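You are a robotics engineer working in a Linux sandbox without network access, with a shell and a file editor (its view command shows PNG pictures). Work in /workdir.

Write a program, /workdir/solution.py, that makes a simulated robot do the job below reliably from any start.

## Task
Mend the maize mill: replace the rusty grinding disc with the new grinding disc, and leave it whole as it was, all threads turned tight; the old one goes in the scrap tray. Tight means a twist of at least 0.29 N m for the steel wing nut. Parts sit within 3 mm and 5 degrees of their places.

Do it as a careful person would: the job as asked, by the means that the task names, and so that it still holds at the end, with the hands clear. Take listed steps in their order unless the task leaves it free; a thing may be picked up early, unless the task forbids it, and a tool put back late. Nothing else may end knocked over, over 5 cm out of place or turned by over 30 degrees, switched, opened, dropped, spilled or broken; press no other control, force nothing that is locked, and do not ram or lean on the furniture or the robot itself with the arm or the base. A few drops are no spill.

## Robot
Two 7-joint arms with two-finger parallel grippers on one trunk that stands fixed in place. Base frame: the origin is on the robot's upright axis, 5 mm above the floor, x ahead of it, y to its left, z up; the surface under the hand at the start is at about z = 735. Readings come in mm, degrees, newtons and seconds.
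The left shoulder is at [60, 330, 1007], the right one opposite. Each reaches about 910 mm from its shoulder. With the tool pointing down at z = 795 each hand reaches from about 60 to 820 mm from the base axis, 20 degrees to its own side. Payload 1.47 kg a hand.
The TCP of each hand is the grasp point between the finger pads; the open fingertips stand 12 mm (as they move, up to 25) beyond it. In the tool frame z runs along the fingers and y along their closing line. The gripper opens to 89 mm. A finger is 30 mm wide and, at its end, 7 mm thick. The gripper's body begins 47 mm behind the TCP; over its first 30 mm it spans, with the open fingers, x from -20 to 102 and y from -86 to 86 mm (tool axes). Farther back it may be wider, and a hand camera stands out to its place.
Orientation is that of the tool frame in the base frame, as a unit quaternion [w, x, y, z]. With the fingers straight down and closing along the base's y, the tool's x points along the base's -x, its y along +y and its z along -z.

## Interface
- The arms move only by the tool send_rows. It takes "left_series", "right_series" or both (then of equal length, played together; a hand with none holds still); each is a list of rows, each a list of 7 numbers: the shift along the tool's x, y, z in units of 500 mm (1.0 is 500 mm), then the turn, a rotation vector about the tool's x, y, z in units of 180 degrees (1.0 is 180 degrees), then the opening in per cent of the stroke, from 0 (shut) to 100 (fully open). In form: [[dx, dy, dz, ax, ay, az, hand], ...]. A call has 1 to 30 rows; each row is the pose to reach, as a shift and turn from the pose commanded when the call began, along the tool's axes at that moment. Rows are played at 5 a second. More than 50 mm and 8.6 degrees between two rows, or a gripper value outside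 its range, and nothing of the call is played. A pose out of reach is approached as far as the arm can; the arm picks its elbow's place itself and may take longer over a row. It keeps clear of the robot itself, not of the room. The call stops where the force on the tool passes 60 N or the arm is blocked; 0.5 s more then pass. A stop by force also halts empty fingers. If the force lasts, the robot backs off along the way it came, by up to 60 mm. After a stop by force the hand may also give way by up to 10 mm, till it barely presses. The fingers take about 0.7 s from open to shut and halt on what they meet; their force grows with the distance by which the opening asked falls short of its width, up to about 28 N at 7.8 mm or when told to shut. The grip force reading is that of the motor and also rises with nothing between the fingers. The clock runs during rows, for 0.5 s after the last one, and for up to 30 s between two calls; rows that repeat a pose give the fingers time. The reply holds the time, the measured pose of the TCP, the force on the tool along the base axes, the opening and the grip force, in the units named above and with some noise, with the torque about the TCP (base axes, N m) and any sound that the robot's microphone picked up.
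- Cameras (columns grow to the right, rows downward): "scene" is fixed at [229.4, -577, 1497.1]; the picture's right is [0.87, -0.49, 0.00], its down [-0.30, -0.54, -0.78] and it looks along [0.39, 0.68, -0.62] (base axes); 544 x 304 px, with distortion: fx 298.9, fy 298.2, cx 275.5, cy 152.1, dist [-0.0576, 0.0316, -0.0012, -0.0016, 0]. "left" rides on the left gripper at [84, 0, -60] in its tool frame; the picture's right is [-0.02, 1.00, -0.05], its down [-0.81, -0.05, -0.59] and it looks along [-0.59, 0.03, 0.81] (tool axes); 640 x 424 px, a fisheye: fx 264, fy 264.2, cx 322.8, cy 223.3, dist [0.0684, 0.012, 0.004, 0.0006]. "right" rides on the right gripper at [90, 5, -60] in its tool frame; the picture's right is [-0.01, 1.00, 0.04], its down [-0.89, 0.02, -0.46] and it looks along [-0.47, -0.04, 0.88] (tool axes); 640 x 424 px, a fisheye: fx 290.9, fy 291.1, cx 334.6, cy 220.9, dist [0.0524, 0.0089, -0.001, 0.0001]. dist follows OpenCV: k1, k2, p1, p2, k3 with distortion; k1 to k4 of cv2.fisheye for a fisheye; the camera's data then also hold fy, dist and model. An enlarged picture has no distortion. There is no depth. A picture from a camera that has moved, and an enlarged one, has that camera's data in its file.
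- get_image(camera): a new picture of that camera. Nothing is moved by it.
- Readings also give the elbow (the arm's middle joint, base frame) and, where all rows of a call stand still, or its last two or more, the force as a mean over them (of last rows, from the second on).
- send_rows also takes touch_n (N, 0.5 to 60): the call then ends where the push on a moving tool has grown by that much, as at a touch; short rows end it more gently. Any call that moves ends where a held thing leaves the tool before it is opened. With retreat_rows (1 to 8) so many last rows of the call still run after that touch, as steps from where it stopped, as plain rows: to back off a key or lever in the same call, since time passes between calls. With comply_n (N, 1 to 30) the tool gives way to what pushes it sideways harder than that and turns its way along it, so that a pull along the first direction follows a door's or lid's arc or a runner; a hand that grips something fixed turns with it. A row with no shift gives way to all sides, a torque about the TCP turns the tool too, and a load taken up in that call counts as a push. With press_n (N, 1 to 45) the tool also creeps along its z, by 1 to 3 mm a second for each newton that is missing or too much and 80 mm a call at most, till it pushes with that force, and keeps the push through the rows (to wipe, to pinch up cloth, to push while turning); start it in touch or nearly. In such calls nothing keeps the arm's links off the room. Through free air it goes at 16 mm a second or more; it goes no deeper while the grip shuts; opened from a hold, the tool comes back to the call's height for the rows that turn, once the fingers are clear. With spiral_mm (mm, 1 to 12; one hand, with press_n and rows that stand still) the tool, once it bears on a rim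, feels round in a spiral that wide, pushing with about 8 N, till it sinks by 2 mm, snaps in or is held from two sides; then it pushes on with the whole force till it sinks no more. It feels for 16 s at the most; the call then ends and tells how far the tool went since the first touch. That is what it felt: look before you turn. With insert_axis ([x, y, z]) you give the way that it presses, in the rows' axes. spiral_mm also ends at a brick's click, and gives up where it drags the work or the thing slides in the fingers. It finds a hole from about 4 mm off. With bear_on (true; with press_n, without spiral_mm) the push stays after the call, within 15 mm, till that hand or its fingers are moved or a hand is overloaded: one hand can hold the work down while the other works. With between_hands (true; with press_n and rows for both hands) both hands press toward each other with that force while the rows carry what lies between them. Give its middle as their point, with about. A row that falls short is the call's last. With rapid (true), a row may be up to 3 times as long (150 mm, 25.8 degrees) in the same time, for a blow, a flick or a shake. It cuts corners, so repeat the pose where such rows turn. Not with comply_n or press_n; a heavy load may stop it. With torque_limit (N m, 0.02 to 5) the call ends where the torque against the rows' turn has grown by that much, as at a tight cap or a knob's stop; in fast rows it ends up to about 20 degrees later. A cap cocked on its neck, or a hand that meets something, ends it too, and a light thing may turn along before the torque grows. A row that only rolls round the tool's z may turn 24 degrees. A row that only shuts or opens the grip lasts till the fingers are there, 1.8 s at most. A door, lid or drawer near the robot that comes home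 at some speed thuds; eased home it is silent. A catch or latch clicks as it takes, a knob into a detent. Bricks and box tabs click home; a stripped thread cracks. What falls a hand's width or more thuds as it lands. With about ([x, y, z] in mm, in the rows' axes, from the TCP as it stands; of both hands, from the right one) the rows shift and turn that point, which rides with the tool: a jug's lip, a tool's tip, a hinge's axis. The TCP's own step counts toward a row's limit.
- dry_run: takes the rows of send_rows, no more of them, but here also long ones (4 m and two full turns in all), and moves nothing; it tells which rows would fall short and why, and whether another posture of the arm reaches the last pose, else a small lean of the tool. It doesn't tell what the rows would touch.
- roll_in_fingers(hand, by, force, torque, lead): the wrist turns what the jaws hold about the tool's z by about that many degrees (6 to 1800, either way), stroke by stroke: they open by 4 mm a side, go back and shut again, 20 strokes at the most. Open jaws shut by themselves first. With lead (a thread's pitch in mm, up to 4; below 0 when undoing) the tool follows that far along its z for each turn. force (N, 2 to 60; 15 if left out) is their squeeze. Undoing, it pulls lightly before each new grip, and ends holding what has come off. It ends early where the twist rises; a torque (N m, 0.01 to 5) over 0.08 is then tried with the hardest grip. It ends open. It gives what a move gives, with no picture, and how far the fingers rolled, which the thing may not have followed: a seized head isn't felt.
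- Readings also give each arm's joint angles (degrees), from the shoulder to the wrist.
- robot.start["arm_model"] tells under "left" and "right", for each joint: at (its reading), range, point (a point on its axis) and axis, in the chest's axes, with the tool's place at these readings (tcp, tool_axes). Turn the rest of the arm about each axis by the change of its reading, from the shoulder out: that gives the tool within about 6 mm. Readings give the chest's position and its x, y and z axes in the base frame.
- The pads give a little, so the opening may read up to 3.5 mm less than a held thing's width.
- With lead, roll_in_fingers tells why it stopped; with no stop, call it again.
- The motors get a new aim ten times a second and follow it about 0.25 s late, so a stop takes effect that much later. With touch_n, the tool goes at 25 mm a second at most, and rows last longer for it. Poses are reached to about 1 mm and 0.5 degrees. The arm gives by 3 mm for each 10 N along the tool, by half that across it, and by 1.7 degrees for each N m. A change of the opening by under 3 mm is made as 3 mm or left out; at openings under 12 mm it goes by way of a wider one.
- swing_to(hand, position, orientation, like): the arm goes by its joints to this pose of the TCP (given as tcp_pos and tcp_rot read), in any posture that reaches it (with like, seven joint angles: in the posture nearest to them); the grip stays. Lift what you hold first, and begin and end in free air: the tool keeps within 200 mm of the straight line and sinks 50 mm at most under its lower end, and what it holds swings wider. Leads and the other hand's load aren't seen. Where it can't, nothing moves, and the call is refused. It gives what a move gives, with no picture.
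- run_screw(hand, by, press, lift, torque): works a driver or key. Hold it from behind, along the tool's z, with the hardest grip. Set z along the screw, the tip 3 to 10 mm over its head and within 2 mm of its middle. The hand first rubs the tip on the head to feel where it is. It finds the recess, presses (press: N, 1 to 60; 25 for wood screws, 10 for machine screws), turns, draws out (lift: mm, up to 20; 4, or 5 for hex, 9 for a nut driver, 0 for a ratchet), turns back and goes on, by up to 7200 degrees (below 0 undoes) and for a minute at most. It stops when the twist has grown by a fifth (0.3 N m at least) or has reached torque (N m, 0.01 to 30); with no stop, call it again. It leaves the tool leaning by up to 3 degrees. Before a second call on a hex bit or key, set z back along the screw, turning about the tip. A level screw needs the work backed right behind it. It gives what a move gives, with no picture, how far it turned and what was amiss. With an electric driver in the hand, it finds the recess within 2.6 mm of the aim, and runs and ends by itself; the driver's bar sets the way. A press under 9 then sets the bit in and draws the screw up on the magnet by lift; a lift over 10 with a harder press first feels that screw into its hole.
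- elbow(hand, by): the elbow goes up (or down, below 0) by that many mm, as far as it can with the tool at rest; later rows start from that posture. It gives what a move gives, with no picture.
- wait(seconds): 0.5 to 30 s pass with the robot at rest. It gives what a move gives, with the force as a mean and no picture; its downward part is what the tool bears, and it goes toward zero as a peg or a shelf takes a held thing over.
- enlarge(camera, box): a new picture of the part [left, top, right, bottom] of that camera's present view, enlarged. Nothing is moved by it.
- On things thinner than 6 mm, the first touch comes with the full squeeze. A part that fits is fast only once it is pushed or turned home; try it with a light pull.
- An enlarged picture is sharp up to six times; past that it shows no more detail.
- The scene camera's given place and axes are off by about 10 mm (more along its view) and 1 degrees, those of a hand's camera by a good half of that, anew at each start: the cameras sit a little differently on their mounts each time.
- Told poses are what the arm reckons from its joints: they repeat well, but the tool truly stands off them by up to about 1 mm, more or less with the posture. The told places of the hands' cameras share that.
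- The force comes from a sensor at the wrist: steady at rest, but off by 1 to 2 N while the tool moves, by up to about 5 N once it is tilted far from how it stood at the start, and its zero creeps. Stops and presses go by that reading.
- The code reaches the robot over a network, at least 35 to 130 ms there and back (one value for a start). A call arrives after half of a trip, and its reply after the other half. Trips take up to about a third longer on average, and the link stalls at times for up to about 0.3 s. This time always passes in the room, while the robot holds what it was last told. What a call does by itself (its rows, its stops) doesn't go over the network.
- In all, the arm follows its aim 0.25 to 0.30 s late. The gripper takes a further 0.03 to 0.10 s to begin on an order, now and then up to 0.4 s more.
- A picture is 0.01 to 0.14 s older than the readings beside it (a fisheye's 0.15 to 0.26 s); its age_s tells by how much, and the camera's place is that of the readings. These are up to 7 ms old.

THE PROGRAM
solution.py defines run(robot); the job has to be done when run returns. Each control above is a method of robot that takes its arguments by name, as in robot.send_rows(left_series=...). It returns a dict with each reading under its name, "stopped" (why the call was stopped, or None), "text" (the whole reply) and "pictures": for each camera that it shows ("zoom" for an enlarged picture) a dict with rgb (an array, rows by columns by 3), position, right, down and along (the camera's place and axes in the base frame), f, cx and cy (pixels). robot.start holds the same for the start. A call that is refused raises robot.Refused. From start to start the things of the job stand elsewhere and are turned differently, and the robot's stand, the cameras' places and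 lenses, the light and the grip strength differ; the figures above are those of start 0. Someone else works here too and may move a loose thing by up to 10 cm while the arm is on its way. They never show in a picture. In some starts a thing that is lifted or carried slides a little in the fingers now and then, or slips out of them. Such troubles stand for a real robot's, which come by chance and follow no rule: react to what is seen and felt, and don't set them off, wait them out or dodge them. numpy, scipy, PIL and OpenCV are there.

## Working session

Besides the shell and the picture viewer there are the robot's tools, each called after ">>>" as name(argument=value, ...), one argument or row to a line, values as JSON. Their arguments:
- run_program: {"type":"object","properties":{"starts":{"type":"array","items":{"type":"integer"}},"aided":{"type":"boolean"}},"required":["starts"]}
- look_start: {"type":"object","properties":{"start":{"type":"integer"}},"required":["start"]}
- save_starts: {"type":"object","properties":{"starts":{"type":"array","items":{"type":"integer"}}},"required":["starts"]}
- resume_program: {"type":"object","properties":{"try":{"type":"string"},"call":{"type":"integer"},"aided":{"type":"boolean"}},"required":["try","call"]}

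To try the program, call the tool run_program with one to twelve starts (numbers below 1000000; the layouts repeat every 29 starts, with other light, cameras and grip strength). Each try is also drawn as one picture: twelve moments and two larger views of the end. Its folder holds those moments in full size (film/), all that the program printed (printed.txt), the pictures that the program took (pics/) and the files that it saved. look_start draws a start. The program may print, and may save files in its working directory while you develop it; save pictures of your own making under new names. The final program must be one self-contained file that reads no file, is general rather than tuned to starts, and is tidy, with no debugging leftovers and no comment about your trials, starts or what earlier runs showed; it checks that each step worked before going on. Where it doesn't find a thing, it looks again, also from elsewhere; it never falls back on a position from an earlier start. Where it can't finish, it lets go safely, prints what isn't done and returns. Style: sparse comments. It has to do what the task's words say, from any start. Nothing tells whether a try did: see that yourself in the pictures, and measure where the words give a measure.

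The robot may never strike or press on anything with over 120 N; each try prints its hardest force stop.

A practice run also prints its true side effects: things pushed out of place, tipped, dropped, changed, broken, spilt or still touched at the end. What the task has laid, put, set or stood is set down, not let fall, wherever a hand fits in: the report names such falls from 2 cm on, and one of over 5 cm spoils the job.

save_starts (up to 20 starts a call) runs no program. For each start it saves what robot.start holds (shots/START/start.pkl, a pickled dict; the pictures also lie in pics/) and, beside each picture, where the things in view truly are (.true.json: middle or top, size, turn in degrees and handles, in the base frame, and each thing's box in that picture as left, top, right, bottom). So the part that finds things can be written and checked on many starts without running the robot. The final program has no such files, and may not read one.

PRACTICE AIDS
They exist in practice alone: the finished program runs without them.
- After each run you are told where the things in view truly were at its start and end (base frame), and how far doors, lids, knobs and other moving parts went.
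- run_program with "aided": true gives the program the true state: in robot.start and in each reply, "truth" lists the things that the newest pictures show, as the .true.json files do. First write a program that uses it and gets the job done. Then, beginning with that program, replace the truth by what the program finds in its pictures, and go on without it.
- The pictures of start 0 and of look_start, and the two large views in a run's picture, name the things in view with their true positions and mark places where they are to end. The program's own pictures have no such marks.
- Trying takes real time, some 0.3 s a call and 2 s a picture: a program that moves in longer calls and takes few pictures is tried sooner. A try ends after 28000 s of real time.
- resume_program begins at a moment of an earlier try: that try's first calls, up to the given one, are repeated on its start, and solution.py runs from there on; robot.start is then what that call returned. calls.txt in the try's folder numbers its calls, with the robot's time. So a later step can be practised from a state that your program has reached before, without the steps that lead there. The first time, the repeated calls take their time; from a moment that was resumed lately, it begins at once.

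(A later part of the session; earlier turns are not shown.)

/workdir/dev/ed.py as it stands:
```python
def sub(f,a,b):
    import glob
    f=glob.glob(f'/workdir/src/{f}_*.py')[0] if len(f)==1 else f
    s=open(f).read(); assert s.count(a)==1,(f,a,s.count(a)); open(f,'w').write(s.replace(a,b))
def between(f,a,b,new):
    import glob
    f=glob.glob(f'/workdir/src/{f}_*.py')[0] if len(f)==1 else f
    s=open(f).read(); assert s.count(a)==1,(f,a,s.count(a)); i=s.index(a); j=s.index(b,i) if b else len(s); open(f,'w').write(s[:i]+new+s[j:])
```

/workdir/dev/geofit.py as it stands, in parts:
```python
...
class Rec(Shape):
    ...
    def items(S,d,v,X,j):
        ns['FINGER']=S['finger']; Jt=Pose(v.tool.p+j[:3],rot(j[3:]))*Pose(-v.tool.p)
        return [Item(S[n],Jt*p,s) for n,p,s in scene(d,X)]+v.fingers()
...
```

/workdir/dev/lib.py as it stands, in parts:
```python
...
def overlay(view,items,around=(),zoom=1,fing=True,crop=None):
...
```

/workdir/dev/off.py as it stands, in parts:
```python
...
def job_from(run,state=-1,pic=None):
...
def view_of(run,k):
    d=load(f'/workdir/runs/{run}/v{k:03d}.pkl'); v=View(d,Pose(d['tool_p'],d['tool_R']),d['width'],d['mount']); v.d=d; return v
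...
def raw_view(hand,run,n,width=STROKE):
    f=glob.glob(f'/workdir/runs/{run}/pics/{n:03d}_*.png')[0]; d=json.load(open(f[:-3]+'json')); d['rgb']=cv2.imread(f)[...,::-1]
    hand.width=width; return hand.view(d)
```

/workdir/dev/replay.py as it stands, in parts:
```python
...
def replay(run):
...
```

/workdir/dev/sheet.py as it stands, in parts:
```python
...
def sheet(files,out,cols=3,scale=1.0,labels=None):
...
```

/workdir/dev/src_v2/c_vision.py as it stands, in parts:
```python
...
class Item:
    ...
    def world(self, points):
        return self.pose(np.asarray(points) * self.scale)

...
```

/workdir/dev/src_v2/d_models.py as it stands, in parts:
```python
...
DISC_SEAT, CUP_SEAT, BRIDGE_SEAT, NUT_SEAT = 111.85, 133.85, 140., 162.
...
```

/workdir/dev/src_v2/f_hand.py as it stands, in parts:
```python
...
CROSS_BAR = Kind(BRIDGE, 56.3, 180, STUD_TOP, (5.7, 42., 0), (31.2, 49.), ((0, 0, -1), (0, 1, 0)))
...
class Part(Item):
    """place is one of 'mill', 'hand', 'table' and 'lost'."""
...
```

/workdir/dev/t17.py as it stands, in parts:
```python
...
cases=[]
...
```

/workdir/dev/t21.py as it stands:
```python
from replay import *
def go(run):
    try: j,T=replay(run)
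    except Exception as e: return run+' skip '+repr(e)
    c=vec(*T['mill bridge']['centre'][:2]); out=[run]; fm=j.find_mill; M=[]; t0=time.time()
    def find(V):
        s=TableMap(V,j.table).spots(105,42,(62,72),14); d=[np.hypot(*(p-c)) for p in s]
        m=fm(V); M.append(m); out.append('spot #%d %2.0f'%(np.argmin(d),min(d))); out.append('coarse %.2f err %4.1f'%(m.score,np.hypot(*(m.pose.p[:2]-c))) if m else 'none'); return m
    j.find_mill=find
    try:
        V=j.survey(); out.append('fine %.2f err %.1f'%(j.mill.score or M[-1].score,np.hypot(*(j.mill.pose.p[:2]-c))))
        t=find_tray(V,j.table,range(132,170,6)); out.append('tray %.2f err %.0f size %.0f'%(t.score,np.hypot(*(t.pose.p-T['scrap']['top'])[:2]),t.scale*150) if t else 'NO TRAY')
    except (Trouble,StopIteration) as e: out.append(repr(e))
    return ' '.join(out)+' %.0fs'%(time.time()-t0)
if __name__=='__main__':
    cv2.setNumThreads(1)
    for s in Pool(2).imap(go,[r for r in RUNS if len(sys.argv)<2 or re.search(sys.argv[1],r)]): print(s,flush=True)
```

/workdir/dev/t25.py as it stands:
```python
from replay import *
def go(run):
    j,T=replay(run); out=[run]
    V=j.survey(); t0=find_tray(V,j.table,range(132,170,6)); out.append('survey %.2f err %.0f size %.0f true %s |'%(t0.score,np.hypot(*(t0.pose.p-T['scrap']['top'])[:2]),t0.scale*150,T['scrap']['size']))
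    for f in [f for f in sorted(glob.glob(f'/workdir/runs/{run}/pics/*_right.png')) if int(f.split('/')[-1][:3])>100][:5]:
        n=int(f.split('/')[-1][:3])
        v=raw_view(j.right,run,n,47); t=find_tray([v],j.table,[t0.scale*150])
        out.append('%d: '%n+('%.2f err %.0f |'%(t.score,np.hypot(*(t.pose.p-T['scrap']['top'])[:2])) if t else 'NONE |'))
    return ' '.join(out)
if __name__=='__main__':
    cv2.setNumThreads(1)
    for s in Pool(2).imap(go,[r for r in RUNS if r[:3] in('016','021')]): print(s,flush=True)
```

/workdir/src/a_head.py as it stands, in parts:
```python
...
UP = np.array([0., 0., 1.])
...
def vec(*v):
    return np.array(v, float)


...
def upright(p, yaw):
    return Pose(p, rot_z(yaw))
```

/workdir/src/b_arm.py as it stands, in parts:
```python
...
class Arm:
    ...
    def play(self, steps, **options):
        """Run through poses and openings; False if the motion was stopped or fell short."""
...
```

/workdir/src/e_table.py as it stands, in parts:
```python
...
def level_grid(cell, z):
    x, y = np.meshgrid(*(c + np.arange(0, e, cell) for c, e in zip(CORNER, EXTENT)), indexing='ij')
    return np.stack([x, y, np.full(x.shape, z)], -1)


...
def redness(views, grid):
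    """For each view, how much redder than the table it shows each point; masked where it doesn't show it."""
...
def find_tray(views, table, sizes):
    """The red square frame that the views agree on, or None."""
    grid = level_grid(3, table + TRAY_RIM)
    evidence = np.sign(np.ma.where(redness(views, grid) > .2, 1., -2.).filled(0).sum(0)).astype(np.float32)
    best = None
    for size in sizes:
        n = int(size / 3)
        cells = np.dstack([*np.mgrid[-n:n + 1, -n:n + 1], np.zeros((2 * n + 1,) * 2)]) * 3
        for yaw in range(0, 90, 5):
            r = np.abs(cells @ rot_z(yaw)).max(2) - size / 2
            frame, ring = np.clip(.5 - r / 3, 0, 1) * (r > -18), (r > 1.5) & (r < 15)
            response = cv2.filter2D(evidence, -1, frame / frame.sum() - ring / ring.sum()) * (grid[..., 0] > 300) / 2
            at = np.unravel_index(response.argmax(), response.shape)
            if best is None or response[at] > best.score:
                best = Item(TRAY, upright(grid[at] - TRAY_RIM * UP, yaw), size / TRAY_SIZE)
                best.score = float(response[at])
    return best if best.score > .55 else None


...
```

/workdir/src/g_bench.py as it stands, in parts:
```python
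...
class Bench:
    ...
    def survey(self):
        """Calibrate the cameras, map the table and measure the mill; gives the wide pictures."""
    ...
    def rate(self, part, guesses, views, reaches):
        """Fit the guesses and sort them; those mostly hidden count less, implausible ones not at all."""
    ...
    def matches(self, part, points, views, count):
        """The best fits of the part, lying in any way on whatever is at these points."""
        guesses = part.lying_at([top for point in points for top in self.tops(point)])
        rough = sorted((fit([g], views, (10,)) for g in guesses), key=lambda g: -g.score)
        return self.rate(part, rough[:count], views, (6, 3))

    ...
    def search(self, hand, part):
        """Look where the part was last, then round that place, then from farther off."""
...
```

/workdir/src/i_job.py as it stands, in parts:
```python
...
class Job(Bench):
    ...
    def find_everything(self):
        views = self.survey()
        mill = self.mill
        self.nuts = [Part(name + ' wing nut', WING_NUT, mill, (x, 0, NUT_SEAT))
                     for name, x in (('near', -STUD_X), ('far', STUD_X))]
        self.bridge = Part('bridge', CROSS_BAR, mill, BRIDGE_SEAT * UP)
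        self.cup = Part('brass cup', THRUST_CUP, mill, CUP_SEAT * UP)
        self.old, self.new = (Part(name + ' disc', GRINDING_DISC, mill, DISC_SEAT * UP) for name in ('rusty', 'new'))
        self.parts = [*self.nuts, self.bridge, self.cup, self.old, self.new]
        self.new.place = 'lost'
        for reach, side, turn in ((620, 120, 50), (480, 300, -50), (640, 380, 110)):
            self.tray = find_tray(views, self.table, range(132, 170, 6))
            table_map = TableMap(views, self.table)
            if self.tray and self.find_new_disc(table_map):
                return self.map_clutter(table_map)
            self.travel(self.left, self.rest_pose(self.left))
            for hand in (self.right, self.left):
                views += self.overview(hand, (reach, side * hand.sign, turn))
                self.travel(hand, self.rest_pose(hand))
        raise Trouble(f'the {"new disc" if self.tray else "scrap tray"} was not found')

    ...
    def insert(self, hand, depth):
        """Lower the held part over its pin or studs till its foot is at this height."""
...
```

View /workdir/dev/s.jpg

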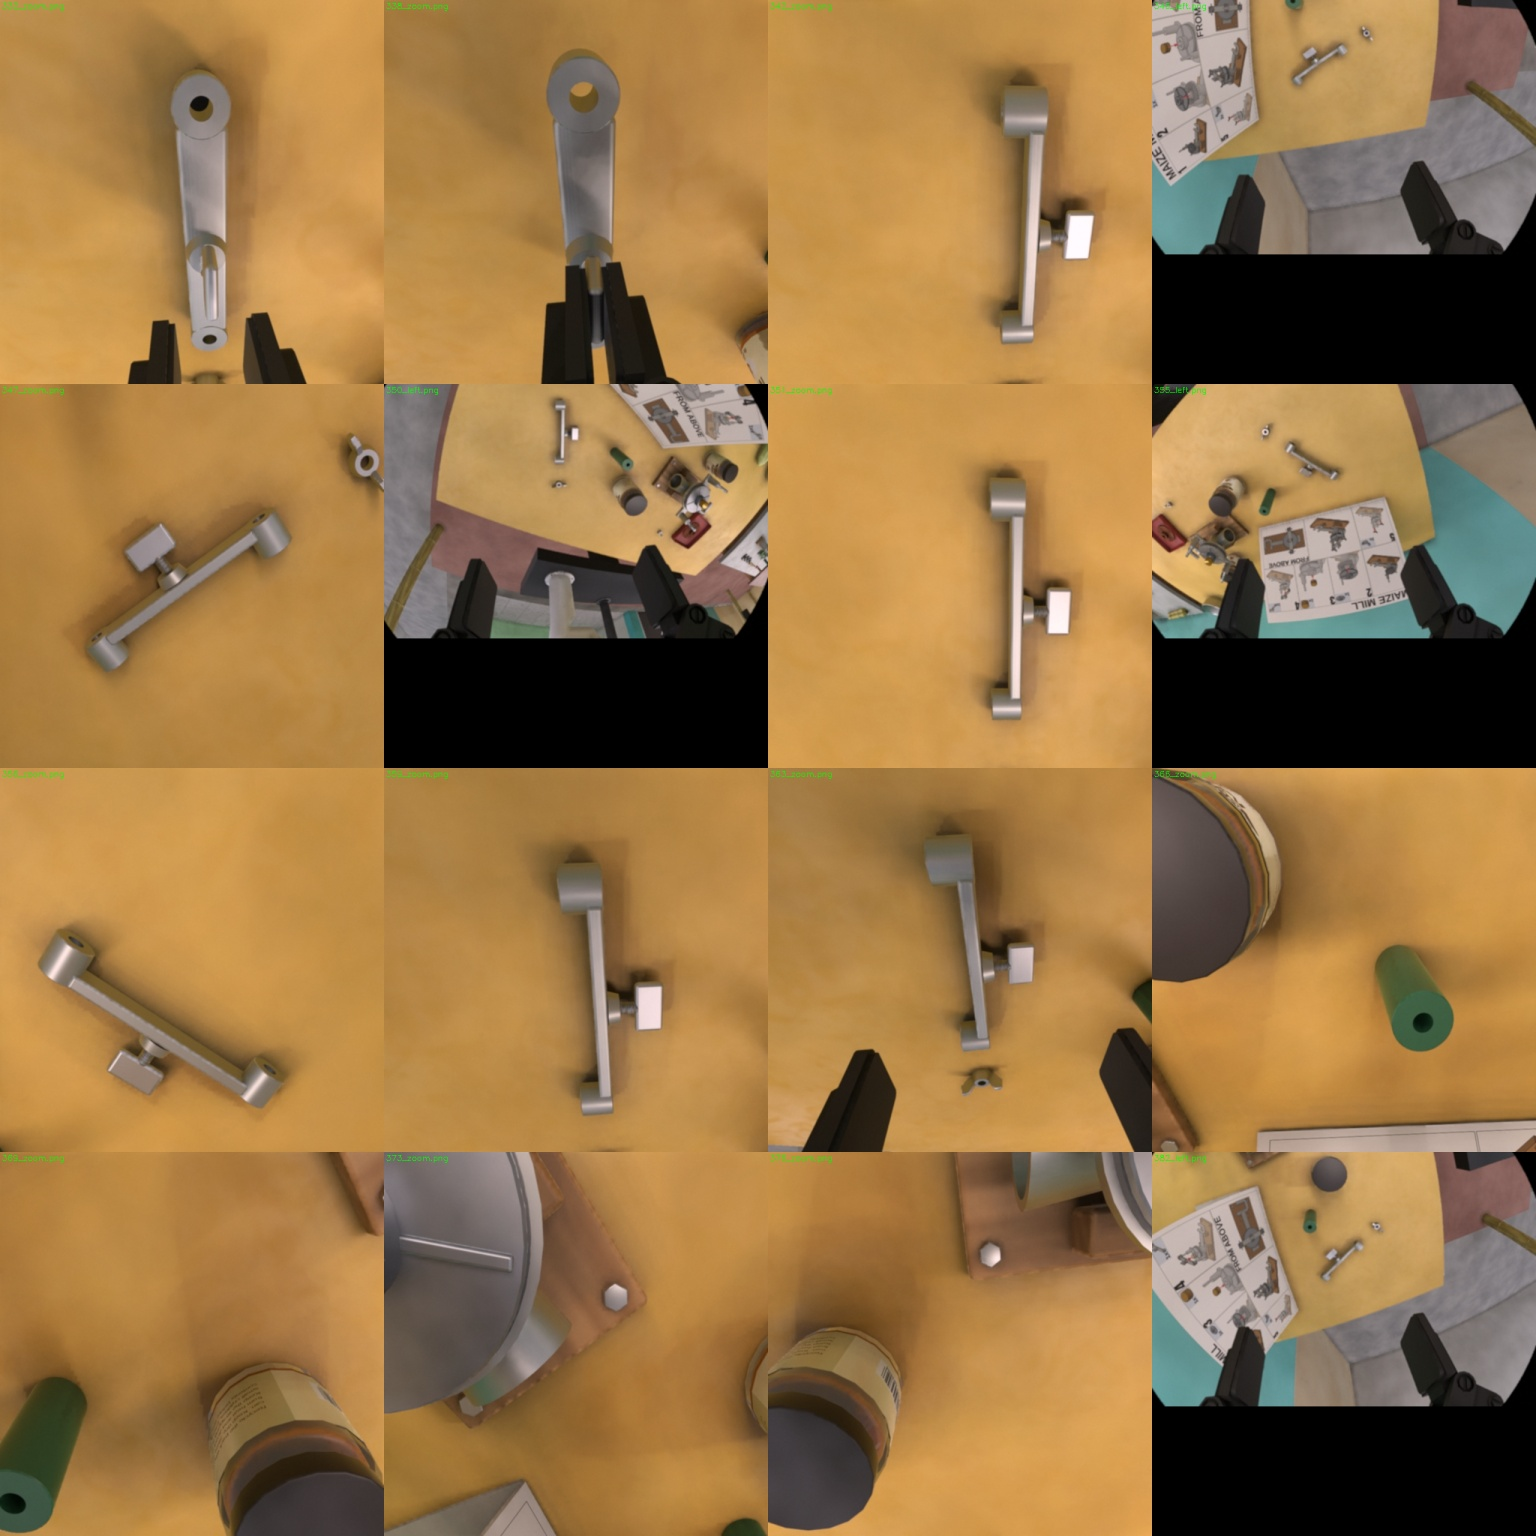

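```bash
cd /workdir; python - <<'E'
import sys; sys.path.insert(0,'dev')
from ed import *
sub('e','''    grid = level_grid(3, table + TRAY_RIM)
    evidence = np.sign(np.ma.where(redness(views, grid) > .2, 1., -2.).filled(0).sum(0)).astype(np.float32)
''','''    grid = level_grid(3, table)
    red = redness(views, np.stack([grid, grid + TRAY_RIM * UP])).min(1) > .2
    evidence = np.sign(np.ma.where(red, 1., -2.).filled(0).sum(0)).astype(np.float32)
''')
sub('e','upright(grid[at] - TRAY_RIM * UP, yaw)','upright(grid[at], yaw)')
sub('i','range(132, 170, 6)','range(128, 166, 4)')
E
cd dev; sed -i 's/range(132,170,6)/range(128,166,4)/' t25.py t21.py; OMP_NUM_THREADS=1 OPENBLAS_NUM_THREADS=1 python t25.py; cat > t26.py <<'E'
from replay import *
run='021_start308'
j,T=replay(run); V=j.survey(); print(j.table,j.mill.scale,j.left.mount)
part=Part('bridge',CROSS_BAR,j.mill,BRIDGE_SEAT*UP); ims=[]
for n in (342,359,363):
    v=raw_view(j.left,run,n); spot=vec(623,539,j.table)
    r=j.rate(part,j.matches(part,spot+4*HEXAGON,[v],40)[:5],[v],(3,1.5,1))
    print(n,[(round(g.score,2),g.pose.p.round(1),round(g.pose.yaw),round(g.pose.tilt)) for g in r[:3]])
    ims.append(overlay(v,r[:1],zoom=1))
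sheet(ims,'s.jpg',3,1)
E
OMP_NUM_THREADS=1 python t26.py
```

```text
016_start205 survey 0.96 err 3 size 144 true [149.0, 149.0] | 292: 0.85 err 3 | 295: 0.66 err 5 | 298: 0.83 err 1 | 313: 0.82 err 2 | 325: 0.82 err 2 |
016_start208 survey 0.90 err 9 size 144 true [154.0, 154.0] | 331: 0.67 err 0 | 342: 0.70 err 3 |
016_start212 survey 0.90 err 1 size 144 true [151.0, 151.0] | 327: 0.71 err 4 | 339: 0.76 err 1 |
016_start217 survey 0.89 err 1 size 132 true [137.0, 137.0] | 297: 0.89 err 1 | 300: 0.65 err 561 | 304: 0.70 err 3 | 318: 0.80 err 1 | 330: 0.80 err 1 |
016_start222 survey 0.93 err 3 size 144 true [149.0, 149.0] | 306: 0.82 err 0 | 316: 0.82 err 0 |
016_start223 survey 0.94 err 4 size 136 true [145.0, 145.0] |
016_start224 survey 0.92 err 6 size 144 true [151.0, 151.0] | 318: 0.76 err 3 | 329: 0.81 err 3 |
016_start226 survey 0.92 err 7 size 132 true [138.0, 138.0] | 262: 0.78 err 1 | 274: 0.77 err 1 |
016_start228 survey 0.82 err 4 size 136 true [143.0, 143.0] | 347: 0.80 err 1 | 358: 0.80 err 1 |
016_start229 survey 0.93 err 4 size 128 true [134.0, 134.0] | 292: 0.85 err 2 | 304: 0.84 err 2 |
016_start230 survey 0.92 err 2 size 140 true [145.0, 145.0] | 299: 0.83 err 2 | 303: 0.86 err 2 | 306: 0.87 err 3 | 321: 0.73 err 2 | 332: 0.82 err 1 |
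016_start231 survey 0.94 err 4 size 136 true [145.0, 145.0] | 400: NONE | 403: 0.80 err 4 | 407: 0.81 err 7 | 422: 0.74 err 2 | 433: 0.73 err 2 |
021_start300 survey 0.84 err 5 size 132 true [142.0, 142.0] | 336: 0.69 err 2 | 347: 0.69 err 2 |
021_start301 survey 0.93 err 4 size 148 true [154.0, 154.0] | 316: 0.75 err 3 | 328: 0.79 err 1 |
021_start302 survey 0.92 err 6 size 136 true [143.0, 143.0] | 304: 0.67 err 3 | 316: 0.71 err 1 |
021_start303 survey 0.95 err 4 size 128 true [137.0, 137.0] | 301: 0.73 err 2 | 313: 0.71 err 6 | 316: 0.74 err 3 | 319: 0.73 err 1 | 324: 0.72 err 2 |
021_start304 survey 0.91 err 4 size 128 true [137.0, 137.0] | 288: 0.68 err 3 | 300: 0.69 err 1 |
021_start305 survey 0.90 err 5 size 144 true [152.0, 152.0] | 147: 0.77 err 2 | 157: 0.84 err 4 |
021_start306 survey 0.96 err 5 size 132 true [144.0, 144.0] | 287: 0.64 err 1 | 299: 0.64 err 4 |
021_start307 survey 0.96 err 6 size 132 true [138.0, 138.0] | 291: 0.86 err 1 | 303: 0.86 err 1 |
021_start308 survey 0.92 err 5 size 140 true [148.0, 148.0] | 271: 0.71 err 1 | 283: 0.72 err 1 |
021_start309 survey 0.92 err 4 size 140 true [149.0, 149.0] | 292: 0.69 err 2 | 303: 0.68 err 2 |
021_start310 survey 0.94 err 3 size 136 true [145.0, 145.0] | 354: 0.75 err 4 | 366: 0.75 err 1 | 369: 0.74 err 3 | 373: 0.73 err 1 | 379: 0.72 err 4 |
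021_start311 survey 0.91 err 6 size 144 true [151.0, 151.0] | 312: 0.72 err 4 | 324: 0.80 err 4 |
741.5 0.970751471782573 [-0.42  1.75  8.3  -0.14  0.18 -0.51]
342 [(0.54, array([613.9, 563.7, 749.5]), -159, 84), (0.54, array([613.9, 563.8, 749.6]), -159, 84), (0.54, array([613.9, 563.7, 749.5]), -159, 84)]
359 [(0.58, array([614.8, 566. , 755.9]), -158, 93), (0.58, array([614.8, 566. , 755.9]), -158, 93), (0.58, array([614.8, 566. , 755.9]), -158, 93)]
363 [(0.55, array([614.7, 565.8, 753. ]), -159, 89), (0.5, array([613.7, 565.2, 753.8]), -159, 90), (0.5, array([613.7, 565.2, 753.8]), -159, 91)]
```

View /workdir/dev/s.jpg

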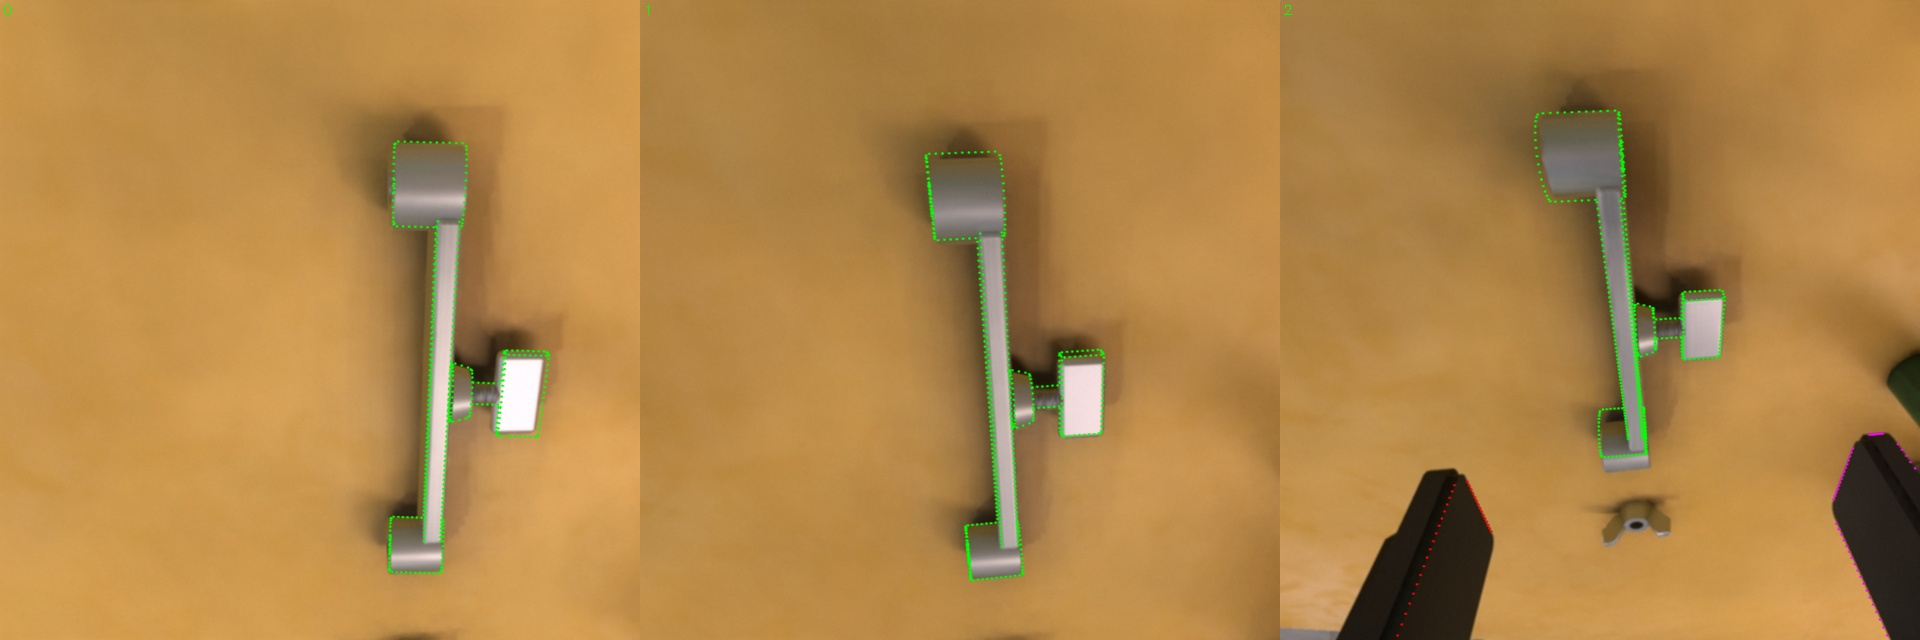

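```bash
cd /workdir/dev; cat > t26.py <<'E'
from replay import *
run='021_start308'
j,T=replay(run); V=j.survey(); print(j.table,j.mill.scale,j.left.mount)
part=Part('bridge',CROSS_BAR,j.mill,BRIDGE_SEAT*UP); ims=[]
la=part.lying_at
for tilt,zp in ((5,2),(0,1),(1,1),(0,2),(0,4)):
  def lying(spots):
    G=la(spots)
    for g in G:
        if g.play[3]: g.play[2:5]=zp,tilt,tilt
    return G
  part.lying_at=lying
  for n in (342,359,363,424,428):
    v=raw_view(j.left,run,n); spot=vec(623,539,j.table)
    r=j.rate(part,j.matches(part,spot+4*HEXAGON,[v],40)[:5],[v],(3,1.5,1))
    print(tilt,zp,n,[(round(g.score,2),g.pose.p.round(1),round(g.pose.yaw),round(g.pose.tilt),round(57*g.pose.R[2,0],1)) for g in r[:1]])
    if tilt==0 and zp==2 and n<400: ims.append(overlay(v,r[:1],zoom=1))
sheet(ims,'s.jpg',3,1)
E
OMP_NUM_THREADS=1 python t26.py; cat t17.py
```

```text
741.5 0.970751471782573 [-0.42  1.75  8.3  -0.14  0.18 -0.51]
5 2 342 [(0.54, array([613.9, 563.7, 749.5]), -159, 84, np.float64(2.1))]
5 2 359 [(0.58, array([614.8, 566. , 755.9]), -158, 93, np.float64(-0.1))]
5 2 363 [(0.55, array([614.7, 565.8, 753. ]), -159, 89, np.float64(-6.6))]
5 2 424 [(0.62, array([613.7, 565.5, 755.4]), -158, 93, np.float64(-1.3))]
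5 2 428 [(0.52, array([613.9, 564.8, 753.7]), -159, 92, np.float64(-0.4))]
0 1 342 [(0.49, array([613.3, 565.4, 753.1]), -158, 90, np.float64(0.0))]
0 1 359 [(0.49, array([614.5, 566.3, 754.8]), -158, 90, np.float64(0.0))]
0 1 363 [(0.5, array([613.6, 565.2, 753.1]), -159, 90, np.float64(0.0))]
0 1 424 [(0.48, array([613.6, 565.8, 753.2]), -159, 90, np.float64(0.0))]
0 1 428 [(0.5, array([613.7, 565. , 753.1]), -159, 90, np.float64(0.0))]
1 1 342 [(0.52, array([613.3, 565.2, 753.6]), -158, 92, np.float64(-0.3))]
1 1 359 [(0.58, array([614.5, 565.9, 754.8]), -158, 93, np.float64(0.4))]
1 1 363 [(0.5, array([613.6, 565.2, 753.5]), -159, 90, np.float64(-0.4))]
1 1 424 [(0.61, array([613.6, 565.5, 754.3]), -158, 93, np.float64(-0.5))]
1 1 428 [(0.51, array([613.8, 564.8, 753.6]), -159, 91, np.float64(-0.4))]
0 2 342 [(0.49, array([613.3, 565.4, 753.1]), -158, 90, np.float64(0.0))]
0 2 359 [(0.49, array([614.8, 566.4, 755.2]), -158, 90, np.float64(0.0))]
0 2 363 [(0.5, array([613.6, 565.2, 753.1]), -159, 90, np.float64(0.0))]
0 2 424 [(0.48, array([613.6, 565.8, 753.3]), -159, 90, np.float64(0.0))]
0 2 428 [(0.5, array([613.8, 565. , 753.1]), -159, 90, np.float64(0.0))]
0 4 342 [(0.49, array([613.3, 565.4, 753.1]), -158, 90, np.float64(0.0))]
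0 4 359 [(0.5, array([614.9, 566.5, 755.5]), -158, 90, np.float64(0.0))]
0 4 363 [(0.5, array([613.6, 565.2, 753.1]), -159, 90, np.float64(0.0))]
0 4 424 [(0.48, array([613.6, 565.8, 753.3]), -159, 90, np.float64(0.0))]
0 4 428 [(0.5, array([613.7, 565. , 753.1]), -159, 90, np.float64(0.0))]
from off import *
import re,time
from multiprocessing import Pool
np.set_printoptions(suppress=True,precision=0)
cases=[]
for f in sorted(glob.glob('/workdir/runs/02[0]_*/log.txt')+glob.glob('/workdir/runs/019_*/log.txt')):
    run=f.split('/')[3]; name=None
    for l in open(f):
        m=re.search(r'> identify left (.*)',l)
        if m: name=m[1].strip(); n=0
        if '= seen' in l: name=None
        if not name: continue
        m=re.search(r'> travel left \[([^]]*)\]',l)
        if m: spot=np.array(m[1].split(),float)
        m=re.search(r' pic (\d+)',l)
        if m: k=int(m[1])
        m=re.search(r'rated ([\d.]+)',l)
        if m: cases.append((run,name,k,spot,float(m[1]),n)); n+=1
def go(c):
    run,name,k,spot,old,n=c; v=view_of(run,k); j=job_from(run,0,k if 'new' not in name else None)
    for p in j.parts: p.place='mill' if np.linalg.norm(p.pose.p-p.seat.p)<20 else 'table' if p.pose.p[2]<j.table+60 else 'lost'
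    p=[p for p in j.parts if p.name==name][0]; p.place='lost'; t0=time.time()
    pattern = np.array([np.zeros(3)] + [rot_z(a)[:, 0] for a in range(0, 360, 60)])
    f=j.rate(p,j.matches(p,spot+(16,4)[n]*pattern,[v],40)[:5],[v],(3,1.5,1))[0]
    T=[t for t in v.d['truth'] if name.split()[-1] in t['name'] and ('new' in t['name'])==('new' in name)]
    c=f.world(p.kind.height/2*UP); t=min(T,key=lambda t:np.linalg.norm(t['centre']-c),default=None)
    return run,name,k,n,old,f.score,(c-t['centre'] if t else vec(99,99,99)),(t['tilt']-f.pose.tilt if t else 0),(np.hypot(*(spot-t['centre'])[:2]) if t else 99),time.time()-t0
if __name__=='__main__':
    cv2.setNumThreads(1); print(len(cases))
    R=Pool(2).map(go,cases,1); pickle.dump(R,open('/tmp/r17.pkl','wb'))
    hit=[r for r in R if np.linalg.norm(r[6])<5 and abs(r[7])<12]; miss=[r for r in R if not any(r is h for h in hit)]
    for n in (0,1): print('hits',n,sorted((round(r[5],2),r[4]) for r in hit if r[3]==n)[:10],sum(r[3]==n for r in hit))
    print('time',np.mean([r[-1] for r in R]))
    for r in miss:
        if r[5]>.45 or r[8]<25: print(r[0],r[1],r[2:5],'%.2f'%r[5],r[6],'%.0f %.0f'%r[7:9])
```

View /workdir/dev/s.jpg

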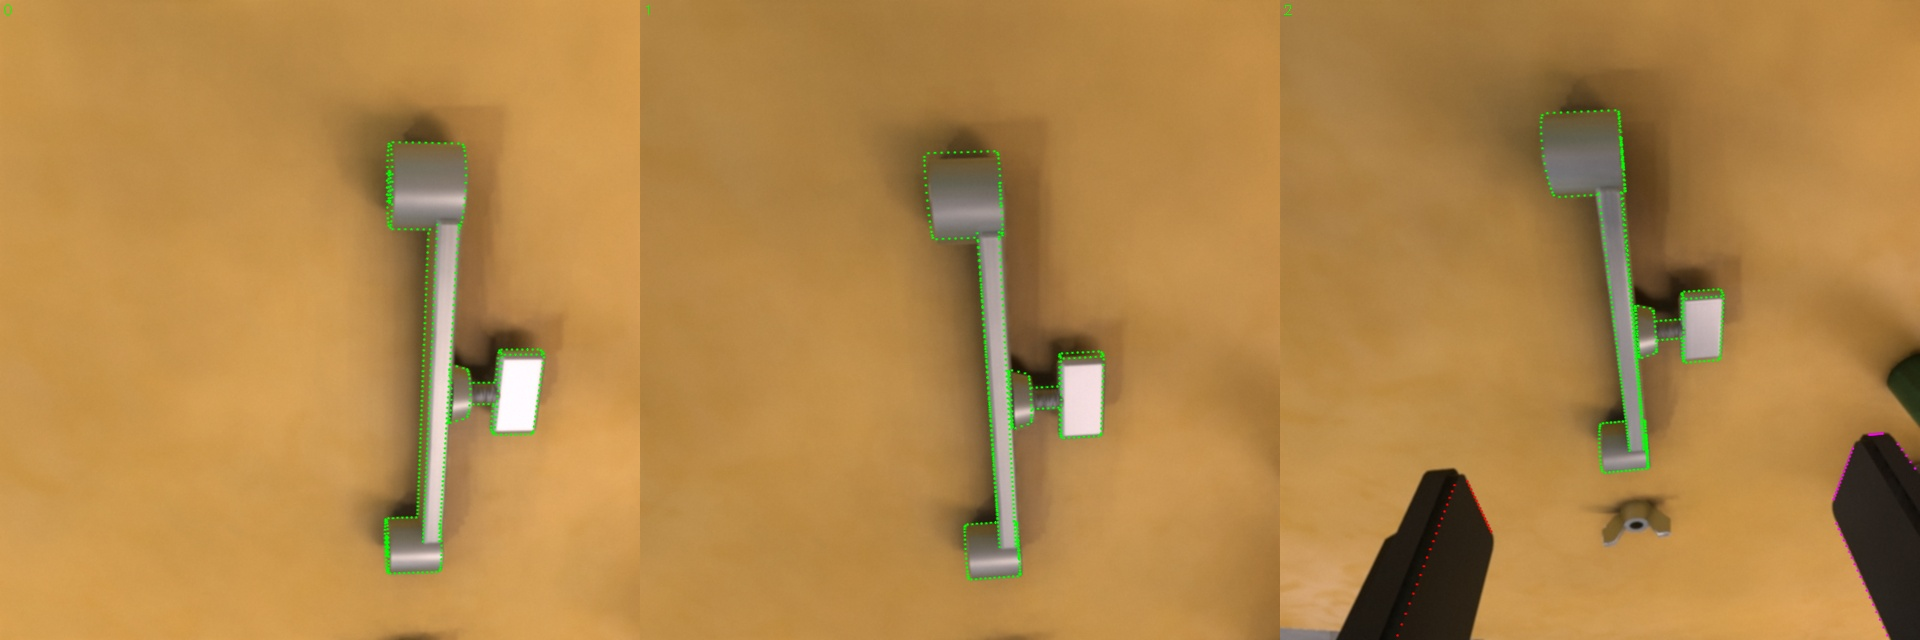

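```bash
cd /workdir/dev; cat log.py | head -90; grep -h "= " ../runs/015_start116/log.txt | head -20
```

```text
# ---- development logging
import pickle, traceback, time, re
np.set_printoptions(suppress=True, precision=2, linewidth=250)
LOG = open('log.txt', 'w'); ST = dict(t=0., n=0, pic=0, depth=0, truth=None)
def log(*a): print('%6.1f %3d' % (ST['t'], ST['n']), ' ' * ST['depth'] + ' '.join(str(v) for v in a), file=LOG, flush=True)
def ps(p): return '%s y%.1f t%.1f' % (np.round(p.p, 1), p.yaw, p.tilt)
class Spy:
    def __init__(s, r): s.r = r; s.start = r.start; s.Refused = r.Refused
    def __getattr__(s, k):
        f = getattr(s.r, k)
        def g(**kw):
            try: o = f(**kw)
            except Exception as e: log('REFUSED', k, e); raise
            ST['n'] += 1; ST['t'] = o.get('time_s', ST['t'])
            if o.get('truth'):
                ST['truth'] = o['truth']
                for t in o['truth']:
                    c = np.array(t.get('centre', t.get('top')), float); L = ST.setdefault('last', {}).setdefault(t['name'], [])
                    if not any(np.linalg.norm(c - q) < 10 for q in L):
                        hs = [h.held.name for j in JOB for h in (j.left, j.right) if h.held]
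                        if L and not any(h.split()[-1] in t['name'] and ('disc' not in h or h.split()[0] in t['name']) for h in hs): log('NEWPLACE', t['name'], L[-1], '->', c, 'tilt', t.get('tilt'))
                        L.append(c)
            if k not in ('get_image', 'enlarge'):
                h = kw.get('hand') or ('left' if 'left_series' in kw else 'right')
                ex = [l for l in o['text'].split('\n') if not l.startswith(('left_', 'right_', 'chest', 'time', 'stops so'))]
                log('.', k[:4], h[0], len(kw.get(h + '_series', [])), {a: b for a, b in kw.items() if 'series' not in a and a not in ('hand', 'insert_axis')} or '', o[h + '_tcp_pos'], 'w', o[h + '_grip_width'], 'f', o[h + '_ft_force'], 'm', o[h + '_moment'], 'q', [int(q) for q in o[h + '_joint angles']], re.sub(r'\w+ joints allow[^]]*]', '', ' / '.join(ex))[:260])
            return o
        return g
def traced(cls, name, after=None):
    f = getattr(cls, name)
    def g(self, *a, **k):
        log('>', name, *[getattr(v, 'name', None) or getattr(v, 'side', None) or (np.round(v.p, 1) if isinstance(v, Pose) else round(v, 1) if isinstance(v, (int, float)) else '') for v in a]); ST['depth'] += 1
        try: r = f(self, *a, **k)
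        except Trouble as e: log('TROUBLE', e); raise
        finally: ST['depth'] -= 1
        if after: after(self, r, *a)
        return r
    setattr(cls, name, g)
def tru(part):
    key = {'near': 'nut', 'far': 'nut', 'brass': 'cup'}.get(part.name.split()[0], part.name.split()[0])
    c = [t for t in ST['truth'] or [] if key in t['name']]
    if not c: return ''
    t = min(c, key=lambda t: np.linalg.norm(t['centre'] - part.pose.p))
    return 'TRUE d %s y%s t%s' % (np.round(part.pose.p - [*t['centre'][:2], t['foot_top_z'][0]], 1), t['yaw'], t['tilt'])
_view = Hand.view
def view(self, picture):
    v = _view(self, picture); d = dict(picture); d['rgb'] = cv2.imencode('.jpg', v.rgb, [cv2.IMWRITE_JPEG_QUALITY, 95])[1]
    d.update(tool_p=v.tool.p, tool_R=v.tool.R, width=v.width, side=self.side, mount=self.mount.copy(), truth=ST['truth'], table=JOB[0].table,
             items=[(getattr(i, 'name', 'mill'), i.pose.p, i.pose.R, i.scale) for i in [JOB[0].mill, *JOB[0].parts] if i], held=self.held and self.held.name)
    pickle.dump(d, open('v%03d.pkl' % ST['pic'], 'wb')); log('pic', ST['pic']); ST['pic'] += 1
    return v
Hand.view = view
def seen(job, r, hand, part, *a): log('= seen', r, part.name, 'score %.2f' % part.score, ps(part.pose), tru(part))
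def held(hand, r, *a): p = hand.held; log('= held', p.name, 'score %.2f' % p.score, 'in_hand', hand.in_hand.p, 'axis', np.degrees(hand.in_hand.R[:2, 2]), 'yaw %.1f' % hand.in_hand.yaw, ps(p.pose), tru(p))
def found(job, r): log('= mill', ps(job.mill.pose), 's %.4f' % job.mill.scale, 'table %.1f' % job.table, 'mounts', job.left.mount, job.right.mount, 'tray', ps(job.tray.pose), 'new', ps(job.new.pose)); np.save('clutter.npy', job.clutter.astype(np.float16))
def inserted(job, r, hand, *a): p = hand.held; log('= inserted', p.name, 'off seat', (hand.pose * hand.in_hand).p - p.seat.p)
def aimed(job, r, hand, *a): p = hand.held; log('= aimed', p.name, 'off seat', (hand.pose * hand.in_hand).p - p.seat.p, ps(hand.pose * hand.in_hand))
traced(Hand, 'inspect', held)
for n, f in dict(observe=seen, search=seen, identify=seen, on_guide=seen, look_for_tray=lambda j, r, *a: log('= tray', ps(j.tray.pose), j.tray.score), find_everything=found, insert=inserted, aim_over_seat=aimed, choose_grip=lambda j, r, *a: log('= grip', r)).items(): traced(Job, n, f)
for n in 'travel take set_down remove scrap install unscrew screw_on tighten feel_table park stand_up reach_nut'.split(): traced(Job, n)
traced(Arm, 'swing')
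traced(Job, 'nooks', lambda j, r, *a: log('spots', r))
traced(Job, 'rate', lambda j, r, *a: len(r) == 5 and log('rated %.2f' % r[0].score, ps(r[0].pose)))
traced(Job, 'strangers', lambda j, r, *a: log('spots', r))
_tw = Stroke.twist
def tw(self): t = _tw(self); log('twist %.3f angle %.1f w %.1f' % (t, self.angle(), self.hand.width)); return t
Stroke.twist = tw
_att = Job.attempt
def att(self, step, *a):
    if not self.tray: return _att(self, step, *a)
    r = self.left.robot; self.left.robot = self.right.robot = None
    st = dict(table=self.table, clutter=self.clutter, mill=(self.mill.pose.p, self.mill.pose.R, self.mill.scale), tray=(self.tray.pose.p, self.tray.pose.R, self.tray.scale),
              parts=[(p.pose.p, p.pose.R, p.place) for p in self.parts], mounts=(self.left.mount, self.right.mount), start={k: v for k, v in r.start.items()} if not ST.get('saved') else None); ST['saved'] = 1
    st['start'] or ST['n'] != ST.get('sn') or st.clear(); ST['sn'] = ST['n']; st and pickle.dump(st, open('state%03d.pkl' % ST['n'], 'wb')); self.left.robot = self.right.robot = r
    return _att(self, step, *a)
Job.attempt = att
JOB = []
_init = Job.__init__
def init(self, robot): JOB.append(self); _init(self, robot)
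Job.__init__ = init
_att2 = Job.attempt
def att2(self, *a):
    try: return _att2(self, *a)
    except Trouble: raise
    except Exception: log(traceback.format_exc()); raise
Job.attempt = att2
_run = run
def run(robot):
 100.7  55  = seen True new disc score 0.77 [624.7 310.9 735.4] y-11.5 t0.0 TRUE d [-0.3 -0.1  0.4] y-102.0 t0
 100.7  55 = mill [656.1  82.3 735.3] y-3.4 t0.0 s 1.0626 table 735.2 mounts [ 1.67 -3.13 -3.59  0.25  0.22 -0.29] [ 3.95 -3.76 -3.23 -0.58 -0.42  0.66] tray [ 638.  -219.   735.2] y85.0 t0.0 new [624.7 310.9 735.4] y-11.5 t0.0
 107.3  58    = seen True near wing nut score 0.79 [584.1  86.3 908.2] y-93.6 t0.0 TRUE d [ 0.1 -0.7  0.2] y-93.0 t0
 124.7  68    = seen True near wing nut score 0.79 [584.4  86.5 909.4] y-34.0 t0.0 TRUE d [ 0.4 -0.5  1.4] y-34.0 t0
 220.2 113   = held near wing nut score 0.79 in_hand [ 0.31 -0.08 31.36] axis [0.05 0.26] yaw -91.7 [584.4  86.3 932.5] y156.8 t0.4 TRUE d [0.4 0.3 0.5] y157.0 t0
 225.3 116    = held near wing nut score 0.76 in_hand [ 0.41 -0.09 31.33] axis [-0.29  0.06] yaw -91.3 [471.9 212.3 780.5] y89.6 t0.2 TRUE d [-0.1 -0.7  0.5] y90.0 t0
 232.4 121    = seen True near wing nut score 0.78 [472.1 211.9 735.8] y90.4 t0.0 TRUE d [ 0.1 -0.1  0.8] y90.0 t0
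 240.1 125    = seen True far wing nut score 0.72 [728.6  77.7 910. ] y21.5 t0.0 TRUE d [ 0.6 -0.3  1. ] y-158.0 t0
 261.8 137    = seen True far wing nut score 0.73 [728.4  77.6 910. ] y81.9 t0.0 TRUE d [ 0.4 -0.4  1. ] y-98.0 t0
 451.3 212   = held far wing nut score 0.75 in_hand [-2.05  0.42 34.17] axis [ 9.17 -3.1 ] yaw 92.3 [727.8  77.7 932.7] y-83.6 t1.0 TRUE d [-0.2 -0.3 -0.3] y96.0 t0
 457.1 215    = held far wing nut score 0.75 in_hand [-1.94  0.34 34.04] axis [ 9.41 -2.69] yaw 92.8 [455.2 -23.8 780.7] y-120.3 t0.3 TRUE d [0.2 0.2 0.7] y59.0 t1
 464.4 220    = seen True far wing nut score 0.74 [455.9 -25.  735.8] y-120.6 t0.0 TRUE d [-0.1  0.   0.8] y59.0 t0
 464.4 220   = grip (np.float64(176.5514447890568), 0)
 470.4 223   = seen True bridge score 0.70 [656.4  82.3 884.8] y-3.4 t0.0 TRUE d [0.4 0.3 0.8] y-93.0 t0
 477.4 228   = held bridge score 0.69 in_hand [ 0.13 -0.61 69.63] axis [-0.38  0.42] yaw -0.1 [656.6  82.4 933.8] y-3.4 t0.2 TRUE d [0.6 0.4 1.8] y-93.0 t0
 483.7 231    = held bridge score 0.65 in_hand [-0.12 -0.45 70.05] axis [-0.17  0.22] yaw -0.1 [631.5 495.2 780.2] y30.1 t0.4 TRUE d [-0.5  0.2  1.2] y-60.0 t0
 490.7 236    = seen True bridge score 0.71 [631.6 495.9 736. ] y29.6 t0.0 TRUE d [-0.4 -0.1  1. ] y-60.0 t0
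 490.7 236   = grip (np.int64(180), 0)
 496.9 239   = seen True brass cup score 0.84 [656.2  82.2 878.1] y-3.4 t0.0 TRUE d [0.2 0.2 1.1] y-93.0 t0
 503.1 244   = held brass cup score 0.81 in_hand [-0.19  0.04 30.3 ] axis [ 0.11 -0.08] yaw 3.4 [655.7  81.9 896.6] y-3.5 t0.4 TRUE d [-1.3 -0.1  0.6] y-93.0 t0
```

```bash
cd /workdir/dev; cat > t27.py <<'E'
from t17 import *
def go2(a):
    (run,name,k,spot,old,n),which=a; v=view_of(run,k); j=job_from(run,0,k if 'new' not in name else None)
    for p in j.parts: p.place='mill' if np.linalg.norm(p.pose.p-p.seat.p)<20 else 'table' if p.pose.p[2]<j.table+60 else 'lost'
    p=j.parts[which]; p.place='lost'
    f=j.rate(p,j.matches(p,spot+(16,4)[n]*HEXAGON,[v],40)[:5],[v],(3,1.5,1))[0]
    T=[t for t in v.d['truth'] if p.name.split()[-1] in t['name']]
    c=f.world(p.kind.height/2*UP); d=min([np.linalg.norm(t['centre']-c) for t in T]+[999])
    return which,run,k,n,f.score,d
if __name__=='__main__':
    cv2.setNumThreads(1); print(len(cases))
    R=Pool(2).map(go2,[(c,w) for c in cases[::2] for w in (2,5)],1)
    for w in (2,5):
        print(w,'false',[(round(r[4],2),r[1][-2:],r[2],r[3],round(r[5])) for r in sorted(R,key=lambda r:-r[4]) if r[0]==w and r[5]>6][:14])
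        print(w,'true',sorted(round(r[4],2) for r in R if r[0]==w and r[5]<=6))
E
OMP_NUM_THREADS=1 OPENBLAS_NUM_THREADS=1 timeout 570 python t27.py
```

```text
270
2 false [(0.59, '26', 70, 0, 8), (0.51, '23', 72, 0, 21), (0.45, '23', 96, 0, 194), (0.42, '26', 82, 1, 42), (0.41, '26', 50, 0, 51), (0.39, '20', 38, 1, 150), (0.39, '20', 32, 0, 161), (0.39, '23', 74, 0, 151), (0.39, '26', 48, 0, 48), (0.38, '20', 53, 0, 153), (0.38, '26', 52, 0, 44), (0.38, '14', 69, 1, 248), (0.37, '20', 55, 0, 162), (0.35, '20', 34, 0, 307)]
2 true []
5 false [(0.51, '14', 69, 1, 112), (0.38, '26', 82, 1, 22), (0.37, '23', 94, 0, 18), (0.37, 't9', 78, 1, 59), (0.37, '26', 146, 1, 42), (0.34, '20', 79, 1, 162), (0.34, '26', 32, 1, 130), (0.34, '23', 82, 1, 56), (0.32, '26', 50, 0, 33), (0.31, '26', 112, 0, 52), (0.31, 't3', 56, 1, 230), (0.31, '20', 71, 0, 213), (0.3, '26', 144, 0, 27), (0.3, '23', 96, 0, 36)]
5 true [0.52, 0.66, 0.66, 0.72, 0.74, 0.75, 0.76, 0.77, 0.77, 0.77, 0.77, 0.77, 0.77, 0.78, 0.78, 0.78, 0.78, 0.78, 0.79, 0.79, 0.8, 0.8, 0.81, 0.82]
```

```bash
cd /workdir/dev; python - <<'E'
import re,glob,numpy as np,collections
D=collections.defaultdict(list)
for f in glob.glob('../runs/01[0-9]*/log.txt')+glob.glob('../runs/02*/log.txt'):
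    for l in open(f):
        m=re.search(r'= (seen \w+|held) (?:near |far )?(.*?) score ([\d.]+).* t([\d.]+) TRUE d \[([^]]*)\] y\S+ t(\d+)',l)
        if m:
            d=np.array(m[5].split(),float); fallen=int(m[6])>45
            if fallen and float(m[4])>45 or np.linalg.norm(d)<4: D[m[2],m[1],fallen].append(float(m[3]))
for k,v in sorted(D.items()): print(k,len(v),sorted(v)[:6],np.median(v))
E
```

```text
('brass cup', 'held', False) 118 [0.74, 0.75, 0.76, 0.76, 0.77, 0.77] 0.8
('brass cup', 'held', True) 26 [0.78, 0.78, 0.79, 0.79, 0.79, 0.8] 0.81
('brass cup', 'seen False', True) 52 [0.0, 0.0, 0.0, 0.01, 0.01, 0.02] 0.20500000000000002
('brass cup', 'seen None', False) 8 [0.61, 0.77, 0.79, 0.79, 0.8, 0.82] 0.795
('brass cup', 'seen None', True) 13 [0.69, 0.73, 0.73, 0.74, 0.79, 0.79] 0.79
('brass cup', 'seen True', False) 110 [0.61, 0.64, 0.7, 0.7, 0.72, 0.72] 0.81
('brass cup', 'seen True', True) 46 [0.69, 0.73, 0.73, 0.73, 0.73, 0.74] 0.79
('bridge', 'held', False) 129 [0.59, 0.63, 0.63, 0.63, 0.63, 0.64] 0.7
('bridge', 'held', True) 7 [0.68, 0.7, 0.71, 0.72, 0.72, 0.72] 0.72
('bridge', 'seen False', True) 2 [0.28, 0.34] 0.31000000000000005
('bridge', 'seen None', False) 3 [0.58, 0.65, 0.66] 0.65
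('bridge', 'seen None', True) 2 [0.58, 0.59] 0.585
('bridge', 'seen True', False) 113 [0.58, 0.65, 0.65, 0.66, 0.66, 0.66] 0.73
('bridge', 'seen True', True) 10 [0.58, 0.59, 0.59, 0.64, 0.66, 0.68] 0.67
('new disc', 'held', False) 56 [0.73, 0.74, 0.74, 0.75, 0.75, 0.75] 0.775
('new disc', 'seen None', False) 2 [0.73, 0.78] 0.755
('new disc', 'seen True', False) 80 [0.65, 0.66, 0.67, 0.67, 0.68, 0.68] 0.74
('rusty disc', 'held', False) 97 [0.6, 0.72, 0.72, 0.72, 0.72, 0.73] 0.77
('rusty disc', 'seen None', False) 8 [0.68, 0.75, 0.76, 0.77, 0.77, 0.78] 0.77
('rusty disc', 'seen True', False) 106 [0.67, 0.68, 0.68, 0.68, 0.69, 0.69] 0.74
('wing nut', 'held', False) 234 [0.68, 0.69, 0.69, 0.71, 0.72, 0.73] 0.8
('wing nut', 'held', True) 49 [0.67, 0.68, 0.7, 0.7, 0.71, 0.72] 0.78
('wing nut', 'seen False', True) 1 [0.35] 0.35
('wing nut', 'seen None', False) 22 [0.54, 0.58, 0.69, 0.73, 0.73, 0.73] 0.75
('wing nut', 'seen None', True) 17 [0.6, 0.69, 0.73, 0.73, 0.73, 0.74] 0.75
('wing nut', 'seen True', False) 427 [0.54, 0.58, 0.67, 0.67, 0.68, 0.69] 0.77
('wing nut', 'seen True', True) 73 [0.57, 0.6, 0.68, 0.69, 0.69, 0.69] 0.76
```

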